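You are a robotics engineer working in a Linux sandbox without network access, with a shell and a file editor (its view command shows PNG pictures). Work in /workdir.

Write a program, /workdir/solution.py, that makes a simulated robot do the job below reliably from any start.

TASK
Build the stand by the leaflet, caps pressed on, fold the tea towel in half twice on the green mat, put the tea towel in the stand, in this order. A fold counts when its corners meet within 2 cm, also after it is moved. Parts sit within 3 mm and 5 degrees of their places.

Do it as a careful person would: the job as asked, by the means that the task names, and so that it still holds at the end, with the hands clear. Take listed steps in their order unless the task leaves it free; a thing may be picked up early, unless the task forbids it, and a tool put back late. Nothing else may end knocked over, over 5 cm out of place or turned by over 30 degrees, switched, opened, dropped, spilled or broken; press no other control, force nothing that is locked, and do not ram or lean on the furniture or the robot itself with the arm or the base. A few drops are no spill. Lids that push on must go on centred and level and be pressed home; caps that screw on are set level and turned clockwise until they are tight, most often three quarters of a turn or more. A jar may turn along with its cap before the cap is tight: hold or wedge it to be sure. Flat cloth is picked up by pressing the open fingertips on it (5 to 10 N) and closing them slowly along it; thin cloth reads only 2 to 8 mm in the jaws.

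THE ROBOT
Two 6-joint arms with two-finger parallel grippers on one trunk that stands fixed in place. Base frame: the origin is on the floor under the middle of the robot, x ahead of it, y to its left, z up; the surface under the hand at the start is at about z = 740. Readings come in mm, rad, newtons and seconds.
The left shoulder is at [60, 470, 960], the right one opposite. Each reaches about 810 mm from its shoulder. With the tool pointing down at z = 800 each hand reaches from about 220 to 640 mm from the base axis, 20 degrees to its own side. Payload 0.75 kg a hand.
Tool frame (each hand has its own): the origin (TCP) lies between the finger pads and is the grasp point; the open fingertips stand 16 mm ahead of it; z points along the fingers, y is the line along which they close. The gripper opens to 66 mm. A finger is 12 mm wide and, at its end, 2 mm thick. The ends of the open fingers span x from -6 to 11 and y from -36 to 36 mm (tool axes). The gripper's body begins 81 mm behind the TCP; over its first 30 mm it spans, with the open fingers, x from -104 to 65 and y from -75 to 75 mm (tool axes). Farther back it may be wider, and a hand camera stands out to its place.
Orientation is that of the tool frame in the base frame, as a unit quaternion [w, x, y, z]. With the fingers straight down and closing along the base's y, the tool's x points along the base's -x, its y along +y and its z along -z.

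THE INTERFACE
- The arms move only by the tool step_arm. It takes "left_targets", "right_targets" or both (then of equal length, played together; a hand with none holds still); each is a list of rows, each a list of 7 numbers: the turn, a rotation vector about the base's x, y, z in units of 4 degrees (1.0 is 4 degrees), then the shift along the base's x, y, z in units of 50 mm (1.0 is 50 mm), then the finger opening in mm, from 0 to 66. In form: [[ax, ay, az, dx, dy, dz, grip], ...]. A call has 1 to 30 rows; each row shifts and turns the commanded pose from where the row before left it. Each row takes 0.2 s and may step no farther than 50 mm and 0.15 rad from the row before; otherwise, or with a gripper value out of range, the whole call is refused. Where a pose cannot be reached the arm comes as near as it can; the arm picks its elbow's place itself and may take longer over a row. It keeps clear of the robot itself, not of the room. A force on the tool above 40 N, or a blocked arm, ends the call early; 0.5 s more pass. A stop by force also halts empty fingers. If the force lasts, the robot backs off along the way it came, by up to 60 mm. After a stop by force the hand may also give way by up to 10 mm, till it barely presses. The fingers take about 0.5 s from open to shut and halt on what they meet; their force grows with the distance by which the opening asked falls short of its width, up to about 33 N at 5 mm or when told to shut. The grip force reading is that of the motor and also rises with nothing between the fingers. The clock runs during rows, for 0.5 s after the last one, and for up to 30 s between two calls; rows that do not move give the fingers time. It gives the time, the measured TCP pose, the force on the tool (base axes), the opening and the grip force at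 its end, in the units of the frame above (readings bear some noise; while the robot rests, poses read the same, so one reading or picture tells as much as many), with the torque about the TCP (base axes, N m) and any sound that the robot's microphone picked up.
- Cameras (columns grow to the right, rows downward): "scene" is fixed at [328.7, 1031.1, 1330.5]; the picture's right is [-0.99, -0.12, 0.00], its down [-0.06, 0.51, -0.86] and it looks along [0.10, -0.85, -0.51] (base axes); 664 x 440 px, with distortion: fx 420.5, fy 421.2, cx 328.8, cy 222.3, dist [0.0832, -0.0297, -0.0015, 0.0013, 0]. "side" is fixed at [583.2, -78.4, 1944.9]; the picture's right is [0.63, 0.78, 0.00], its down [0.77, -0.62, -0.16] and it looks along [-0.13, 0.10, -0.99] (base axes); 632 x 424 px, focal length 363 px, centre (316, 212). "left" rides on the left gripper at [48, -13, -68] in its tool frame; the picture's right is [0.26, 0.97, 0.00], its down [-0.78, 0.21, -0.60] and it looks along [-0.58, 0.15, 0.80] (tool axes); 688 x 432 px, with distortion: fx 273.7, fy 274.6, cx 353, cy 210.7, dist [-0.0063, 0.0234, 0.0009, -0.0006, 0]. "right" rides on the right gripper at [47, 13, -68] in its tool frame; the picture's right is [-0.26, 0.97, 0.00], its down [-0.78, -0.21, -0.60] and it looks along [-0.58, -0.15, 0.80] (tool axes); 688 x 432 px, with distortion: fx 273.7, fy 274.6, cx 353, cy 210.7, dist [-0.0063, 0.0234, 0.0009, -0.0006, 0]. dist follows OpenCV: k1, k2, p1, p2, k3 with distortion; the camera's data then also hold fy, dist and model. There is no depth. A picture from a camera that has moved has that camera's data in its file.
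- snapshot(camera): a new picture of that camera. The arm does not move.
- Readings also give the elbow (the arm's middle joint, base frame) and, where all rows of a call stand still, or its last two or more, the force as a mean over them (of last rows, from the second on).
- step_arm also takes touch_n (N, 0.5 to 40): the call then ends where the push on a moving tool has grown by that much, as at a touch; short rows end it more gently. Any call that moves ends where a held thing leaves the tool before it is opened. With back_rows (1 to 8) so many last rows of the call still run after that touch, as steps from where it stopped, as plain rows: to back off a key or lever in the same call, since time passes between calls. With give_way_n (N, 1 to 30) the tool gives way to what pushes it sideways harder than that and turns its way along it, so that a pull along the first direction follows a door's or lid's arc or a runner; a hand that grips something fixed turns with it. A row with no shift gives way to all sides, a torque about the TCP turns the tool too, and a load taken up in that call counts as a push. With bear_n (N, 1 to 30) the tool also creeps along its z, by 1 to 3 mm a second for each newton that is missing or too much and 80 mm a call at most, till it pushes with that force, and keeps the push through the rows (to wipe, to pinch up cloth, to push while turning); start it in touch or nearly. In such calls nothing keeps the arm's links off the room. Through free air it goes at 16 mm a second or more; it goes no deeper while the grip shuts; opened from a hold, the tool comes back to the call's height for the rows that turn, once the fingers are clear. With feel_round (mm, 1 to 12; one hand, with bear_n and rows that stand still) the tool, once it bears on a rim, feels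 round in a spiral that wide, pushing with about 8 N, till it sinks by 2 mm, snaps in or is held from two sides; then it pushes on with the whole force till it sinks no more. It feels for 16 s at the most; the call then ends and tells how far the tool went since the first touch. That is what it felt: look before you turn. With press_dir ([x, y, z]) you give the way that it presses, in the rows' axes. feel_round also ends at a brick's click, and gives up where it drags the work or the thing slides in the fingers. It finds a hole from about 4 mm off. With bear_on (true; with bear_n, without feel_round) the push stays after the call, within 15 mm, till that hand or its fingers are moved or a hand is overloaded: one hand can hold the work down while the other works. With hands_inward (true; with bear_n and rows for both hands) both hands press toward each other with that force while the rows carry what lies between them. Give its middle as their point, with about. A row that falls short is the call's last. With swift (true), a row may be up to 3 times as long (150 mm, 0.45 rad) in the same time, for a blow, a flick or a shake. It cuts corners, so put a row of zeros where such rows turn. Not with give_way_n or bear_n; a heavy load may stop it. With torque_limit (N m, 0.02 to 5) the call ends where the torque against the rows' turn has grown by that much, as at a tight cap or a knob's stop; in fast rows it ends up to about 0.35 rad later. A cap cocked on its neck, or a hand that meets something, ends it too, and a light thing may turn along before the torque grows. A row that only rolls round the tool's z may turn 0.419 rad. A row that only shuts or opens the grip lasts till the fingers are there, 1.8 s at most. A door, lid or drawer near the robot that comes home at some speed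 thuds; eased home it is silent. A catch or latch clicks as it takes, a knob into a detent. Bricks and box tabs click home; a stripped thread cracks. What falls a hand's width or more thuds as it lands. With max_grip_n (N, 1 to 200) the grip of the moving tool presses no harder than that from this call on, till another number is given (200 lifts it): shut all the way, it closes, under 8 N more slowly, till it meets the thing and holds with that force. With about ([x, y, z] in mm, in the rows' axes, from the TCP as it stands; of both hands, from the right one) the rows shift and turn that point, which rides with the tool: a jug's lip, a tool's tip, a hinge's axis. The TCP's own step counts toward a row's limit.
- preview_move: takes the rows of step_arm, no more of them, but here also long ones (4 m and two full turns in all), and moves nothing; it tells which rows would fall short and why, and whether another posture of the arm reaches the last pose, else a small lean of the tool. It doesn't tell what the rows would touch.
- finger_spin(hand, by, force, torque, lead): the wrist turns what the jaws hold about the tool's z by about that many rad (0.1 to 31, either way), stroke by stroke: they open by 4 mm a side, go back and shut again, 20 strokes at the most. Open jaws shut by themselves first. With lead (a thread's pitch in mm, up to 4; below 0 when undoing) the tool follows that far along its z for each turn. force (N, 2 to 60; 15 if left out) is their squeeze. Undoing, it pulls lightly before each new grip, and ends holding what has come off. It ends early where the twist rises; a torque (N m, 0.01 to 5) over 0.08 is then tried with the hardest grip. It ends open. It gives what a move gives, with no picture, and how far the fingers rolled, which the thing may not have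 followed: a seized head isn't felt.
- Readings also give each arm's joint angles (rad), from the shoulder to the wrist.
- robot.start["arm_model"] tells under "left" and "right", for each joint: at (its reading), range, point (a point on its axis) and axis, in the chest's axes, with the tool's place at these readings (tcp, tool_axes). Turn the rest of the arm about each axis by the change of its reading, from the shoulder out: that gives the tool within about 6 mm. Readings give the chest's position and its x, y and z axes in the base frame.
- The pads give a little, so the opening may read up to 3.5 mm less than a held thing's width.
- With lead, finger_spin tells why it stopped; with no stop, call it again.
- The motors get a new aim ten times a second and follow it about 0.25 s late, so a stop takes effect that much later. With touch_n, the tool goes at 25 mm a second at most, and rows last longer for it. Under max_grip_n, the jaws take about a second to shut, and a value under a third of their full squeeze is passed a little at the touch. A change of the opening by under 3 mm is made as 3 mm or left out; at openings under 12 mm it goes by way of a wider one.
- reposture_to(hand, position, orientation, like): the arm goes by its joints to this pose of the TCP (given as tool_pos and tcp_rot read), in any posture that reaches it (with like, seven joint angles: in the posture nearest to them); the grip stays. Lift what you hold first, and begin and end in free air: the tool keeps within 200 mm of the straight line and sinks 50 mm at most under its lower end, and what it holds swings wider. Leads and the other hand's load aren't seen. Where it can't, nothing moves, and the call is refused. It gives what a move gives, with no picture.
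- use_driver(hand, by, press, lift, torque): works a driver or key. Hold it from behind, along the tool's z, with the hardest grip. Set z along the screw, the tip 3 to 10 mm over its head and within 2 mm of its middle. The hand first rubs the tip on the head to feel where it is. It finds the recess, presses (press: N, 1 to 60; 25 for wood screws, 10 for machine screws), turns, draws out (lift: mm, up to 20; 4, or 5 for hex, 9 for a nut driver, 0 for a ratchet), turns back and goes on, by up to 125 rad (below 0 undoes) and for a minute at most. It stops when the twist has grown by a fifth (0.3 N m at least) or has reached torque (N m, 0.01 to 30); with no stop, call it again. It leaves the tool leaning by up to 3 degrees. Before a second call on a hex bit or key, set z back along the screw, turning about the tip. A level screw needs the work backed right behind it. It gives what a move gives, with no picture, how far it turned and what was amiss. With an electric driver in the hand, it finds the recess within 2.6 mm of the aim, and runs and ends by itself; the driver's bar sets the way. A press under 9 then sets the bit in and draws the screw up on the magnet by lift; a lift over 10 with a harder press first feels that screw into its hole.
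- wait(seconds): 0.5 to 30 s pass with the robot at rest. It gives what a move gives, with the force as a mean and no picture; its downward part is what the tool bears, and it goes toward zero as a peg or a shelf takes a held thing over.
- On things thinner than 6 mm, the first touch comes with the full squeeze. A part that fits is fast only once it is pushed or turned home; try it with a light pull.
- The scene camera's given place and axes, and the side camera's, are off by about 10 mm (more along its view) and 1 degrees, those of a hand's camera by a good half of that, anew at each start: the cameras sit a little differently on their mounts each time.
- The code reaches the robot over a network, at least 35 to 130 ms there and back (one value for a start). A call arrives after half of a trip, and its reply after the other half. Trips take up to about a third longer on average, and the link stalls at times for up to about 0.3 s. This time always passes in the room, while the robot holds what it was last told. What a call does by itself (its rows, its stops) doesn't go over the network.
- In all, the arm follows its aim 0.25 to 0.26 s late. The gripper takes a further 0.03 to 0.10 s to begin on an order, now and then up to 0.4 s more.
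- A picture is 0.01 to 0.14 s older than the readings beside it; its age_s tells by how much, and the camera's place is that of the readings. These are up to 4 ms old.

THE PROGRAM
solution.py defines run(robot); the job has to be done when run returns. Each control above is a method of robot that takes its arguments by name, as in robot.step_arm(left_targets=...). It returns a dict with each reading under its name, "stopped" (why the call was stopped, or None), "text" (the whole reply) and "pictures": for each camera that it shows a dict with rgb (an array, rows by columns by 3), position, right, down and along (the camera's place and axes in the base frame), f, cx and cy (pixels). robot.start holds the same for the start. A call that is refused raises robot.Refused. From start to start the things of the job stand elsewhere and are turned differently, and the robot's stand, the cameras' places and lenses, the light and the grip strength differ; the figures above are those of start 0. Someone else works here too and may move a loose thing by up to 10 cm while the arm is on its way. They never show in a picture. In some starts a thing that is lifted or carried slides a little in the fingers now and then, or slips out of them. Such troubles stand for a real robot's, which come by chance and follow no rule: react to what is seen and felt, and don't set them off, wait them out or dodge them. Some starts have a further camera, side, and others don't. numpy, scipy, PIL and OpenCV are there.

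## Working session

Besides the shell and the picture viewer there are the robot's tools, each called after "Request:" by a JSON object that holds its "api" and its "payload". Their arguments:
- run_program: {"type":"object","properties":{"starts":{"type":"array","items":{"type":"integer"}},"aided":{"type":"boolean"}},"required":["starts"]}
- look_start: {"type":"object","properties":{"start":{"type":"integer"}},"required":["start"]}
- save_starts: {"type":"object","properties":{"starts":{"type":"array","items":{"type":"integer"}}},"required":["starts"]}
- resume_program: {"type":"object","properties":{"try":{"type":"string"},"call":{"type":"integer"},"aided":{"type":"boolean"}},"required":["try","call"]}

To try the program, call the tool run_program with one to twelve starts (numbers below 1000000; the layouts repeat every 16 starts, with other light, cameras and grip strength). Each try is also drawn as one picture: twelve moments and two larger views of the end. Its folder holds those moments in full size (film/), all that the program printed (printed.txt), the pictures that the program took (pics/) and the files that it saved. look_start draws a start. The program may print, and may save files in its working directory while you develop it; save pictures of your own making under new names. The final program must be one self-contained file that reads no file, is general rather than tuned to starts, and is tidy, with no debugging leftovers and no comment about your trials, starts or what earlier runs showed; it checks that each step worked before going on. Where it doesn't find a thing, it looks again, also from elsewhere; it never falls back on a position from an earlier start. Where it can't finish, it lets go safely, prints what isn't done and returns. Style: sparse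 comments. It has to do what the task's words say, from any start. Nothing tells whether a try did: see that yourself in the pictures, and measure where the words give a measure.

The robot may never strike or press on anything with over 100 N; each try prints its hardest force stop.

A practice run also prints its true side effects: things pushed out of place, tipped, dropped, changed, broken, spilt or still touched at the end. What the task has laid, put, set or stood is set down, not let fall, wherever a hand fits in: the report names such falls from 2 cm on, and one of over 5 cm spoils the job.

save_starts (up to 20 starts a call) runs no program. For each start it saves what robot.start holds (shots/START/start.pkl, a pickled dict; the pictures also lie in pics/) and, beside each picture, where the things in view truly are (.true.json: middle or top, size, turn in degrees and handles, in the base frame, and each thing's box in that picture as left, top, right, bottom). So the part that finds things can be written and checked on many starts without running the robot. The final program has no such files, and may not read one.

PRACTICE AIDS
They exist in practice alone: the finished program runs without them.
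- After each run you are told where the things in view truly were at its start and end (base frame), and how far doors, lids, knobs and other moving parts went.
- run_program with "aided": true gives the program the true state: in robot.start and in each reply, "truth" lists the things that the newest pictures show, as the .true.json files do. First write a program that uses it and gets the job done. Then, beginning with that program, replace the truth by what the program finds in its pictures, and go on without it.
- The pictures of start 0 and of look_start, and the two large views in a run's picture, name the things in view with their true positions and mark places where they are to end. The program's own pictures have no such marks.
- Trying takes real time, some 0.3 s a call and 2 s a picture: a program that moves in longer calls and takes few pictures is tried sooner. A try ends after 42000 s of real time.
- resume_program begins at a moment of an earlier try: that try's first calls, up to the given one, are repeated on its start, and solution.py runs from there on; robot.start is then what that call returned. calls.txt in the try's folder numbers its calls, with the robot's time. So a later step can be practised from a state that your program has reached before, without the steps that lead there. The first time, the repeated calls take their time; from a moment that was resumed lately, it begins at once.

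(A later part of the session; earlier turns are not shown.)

```bash
cd /workdir; python3 dev/spread.py <<'E'
418 [[403.0, -395.0, 753.0], [407.0, -393.0, 763.0], [402.0, -392.0, 756.0], [410.0, -400.0, 755.0]]
419 [[306.0, -257.0, 753.0], [312.0, -258.0, 762.0], [309.0, -256.0, 757.0], [314.0, -264.0, 755.0]]
420 [[336.0, -251.0, 753.0], [342.0, -255.0, 761.0], [337.0, -254.0, 756.0], [341.0, -256.0, 755.0]]
421 [[409.0, -421.0, 753.0], [415.0, -424.0, 766.0], [412.0, -420.0, 757.0], [411.0, -426.0, 755.0]]
422 [[319.0, -297.0, 753.0], [322.0, -292.0, 761.0], [315.0, -292.0, 756.0], [325.0, -294.0, 755.0]]
423 [[330.0, -453.0, 753.0], [327.0, -446.0, 762.0], [325.0, -441.0, 756.0], [324.0, -447.0, 754.0]]
424 [[316.0, -379.0, 753.0], [317.0, -375.0, 764.0], [309.0, -372.0, 757.0], [317.0, -377.0, 755.0]]
426 [[337.0, -348.0, 753.0], [345.0, -354.0, 763.0], [338.0, -354.0, 758.0], [341.0, -351.0, 755.0]]
E
cmp solution.py dev/solution_172.py && echo same; grep -c "open(\|truth\|#dev\|say(" solution.py; grep -n "def rake" -A42 src/g_build.py | grep -v "#dev" | cut -d- -f2- | sed -n 44,140p; grep -n "def pass_slat" -A36 src/g_build.py | grep -v "#dev" | cut -d- -f2-; cd dev; python3 t159.py 173_start425 790 1130 0.28
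```

```text
418 3D 11.4 level 11.3 pair (np.int64(2), np.int64(3)) up 10.0
419 3D 10.9 level 10.6 pair (np.int64(0), np.int64(1)) up 9.0
420 3D 10.8 level 7.2 pair (np.int64(0), np.int64(1)) up 8.0
421 3D 14.6 level 6.7 pair (np.int64(0), np.int64(1)) up 13.0
422 3D 10.2 level 10.2 pair (np.int64(2), np.int64(3)) up 8.0
423 3D 13.3 level 13.0 pair (np.int64(0), np.int64(2)) up 9.0
424 3D 11.7 level 9.9 pair (np.int64(0), np.int64(1)) up 11.0
426 3D 14.1 level 10.0 pair (np.int64(0), np.int64(1)) up 10.0
same
0
327:    def pass_slat(self, bar):
        """Lays a slat of that kind where the right hand takes it: a tipped or stray one first, else the nearest."""
        if not any(slat[0] is bar for slat in self.slats):
            shots = self.survey_parts()
            strayed = any(kind is bar and is_stray(pose, merit) for kind, pose, merit in self.slats)
            tipped = self.troubled and not strayed and self.tipped_slat(bar, shots)
            if tipped:
                return self.hand_over(*tipped)
        ranks = {k: (not is_stray(pose, merit), merit < 0.75, pose[1, 3] > 130, norm(pose[:2, 3] - self.left.shoulder[:2]))
                 for k, (kind, pose, merit) in enumerate(self.slats) if kind is bar}
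        if not ranks:
            raise Trouble(f'no {bar.name} was found')
        pose = self.slats.pop(min(ranks, key=ranks.get))[1]
        if norm(pose[:2, 3] - self.swap[:2]) < 30:
            return pose
        arm = self.nearer_arm(pose[:3, 3])
        pose = self.measure(arm, bar, pose)
        for _ in range(3):
            if side_lean(arm, pose) < rad(17):
                break
            pose = self.measure(arm, bar, self.bring_near(arm, bar, pose))
        return self.hand_over(arm, bar, pose)

    def hand_over(self, arm, bar, pose):
        pose = self.lay_on_swap(arm, self.take(arm, bar, pose))
        self.rest(arm)
        return pose

    def take_to_mount(self, bar, guess):
        """The right hand takes a bar; returns its exact pose in the hand and a picture of it there."""
        arm = self.right
        pose = self.measure(arm, bar, guess)
        if pose[:3, 0] @ guess[:3, 0] < 0:
            pose = pose @ HALF_TURN
        held = self.take(arm, bar, pose)
        if bar is not BOARD and holds_on_edge(arm):
            return self.take_to_mount(bar, self.lay_on_swap(arm, held))
256 256
44
```

View /workdir/view/a.png

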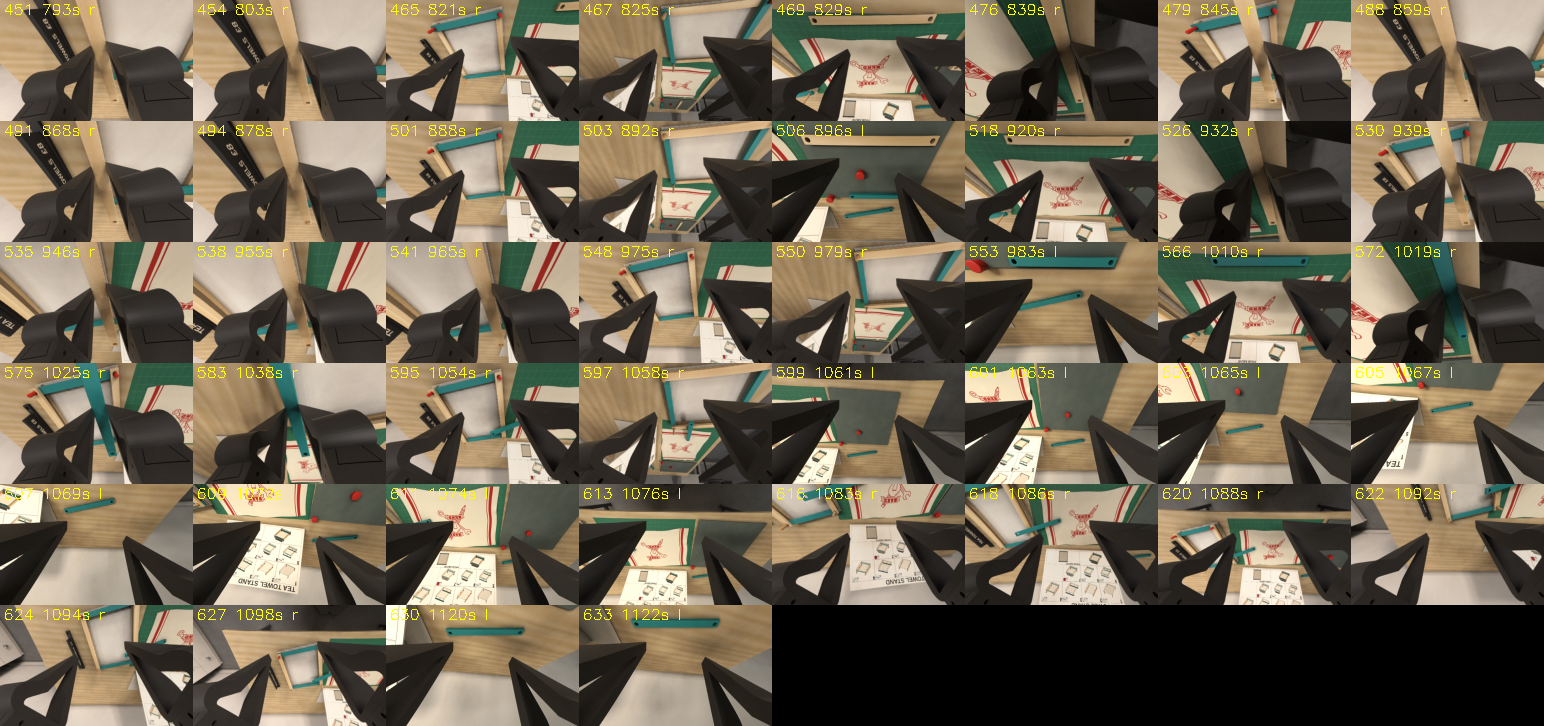

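View /workdir/runs/173_start425/film.png

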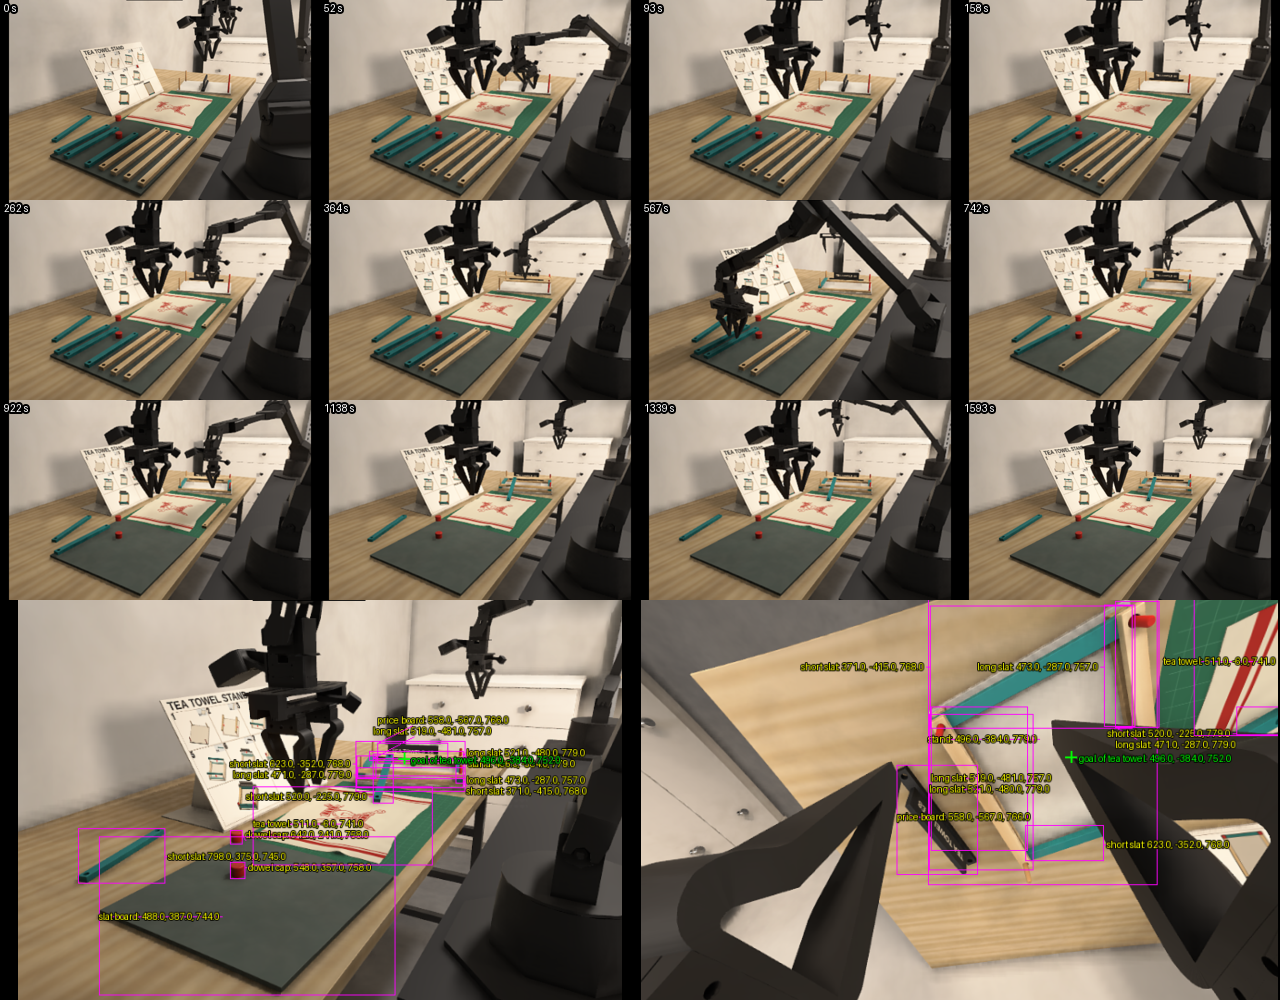

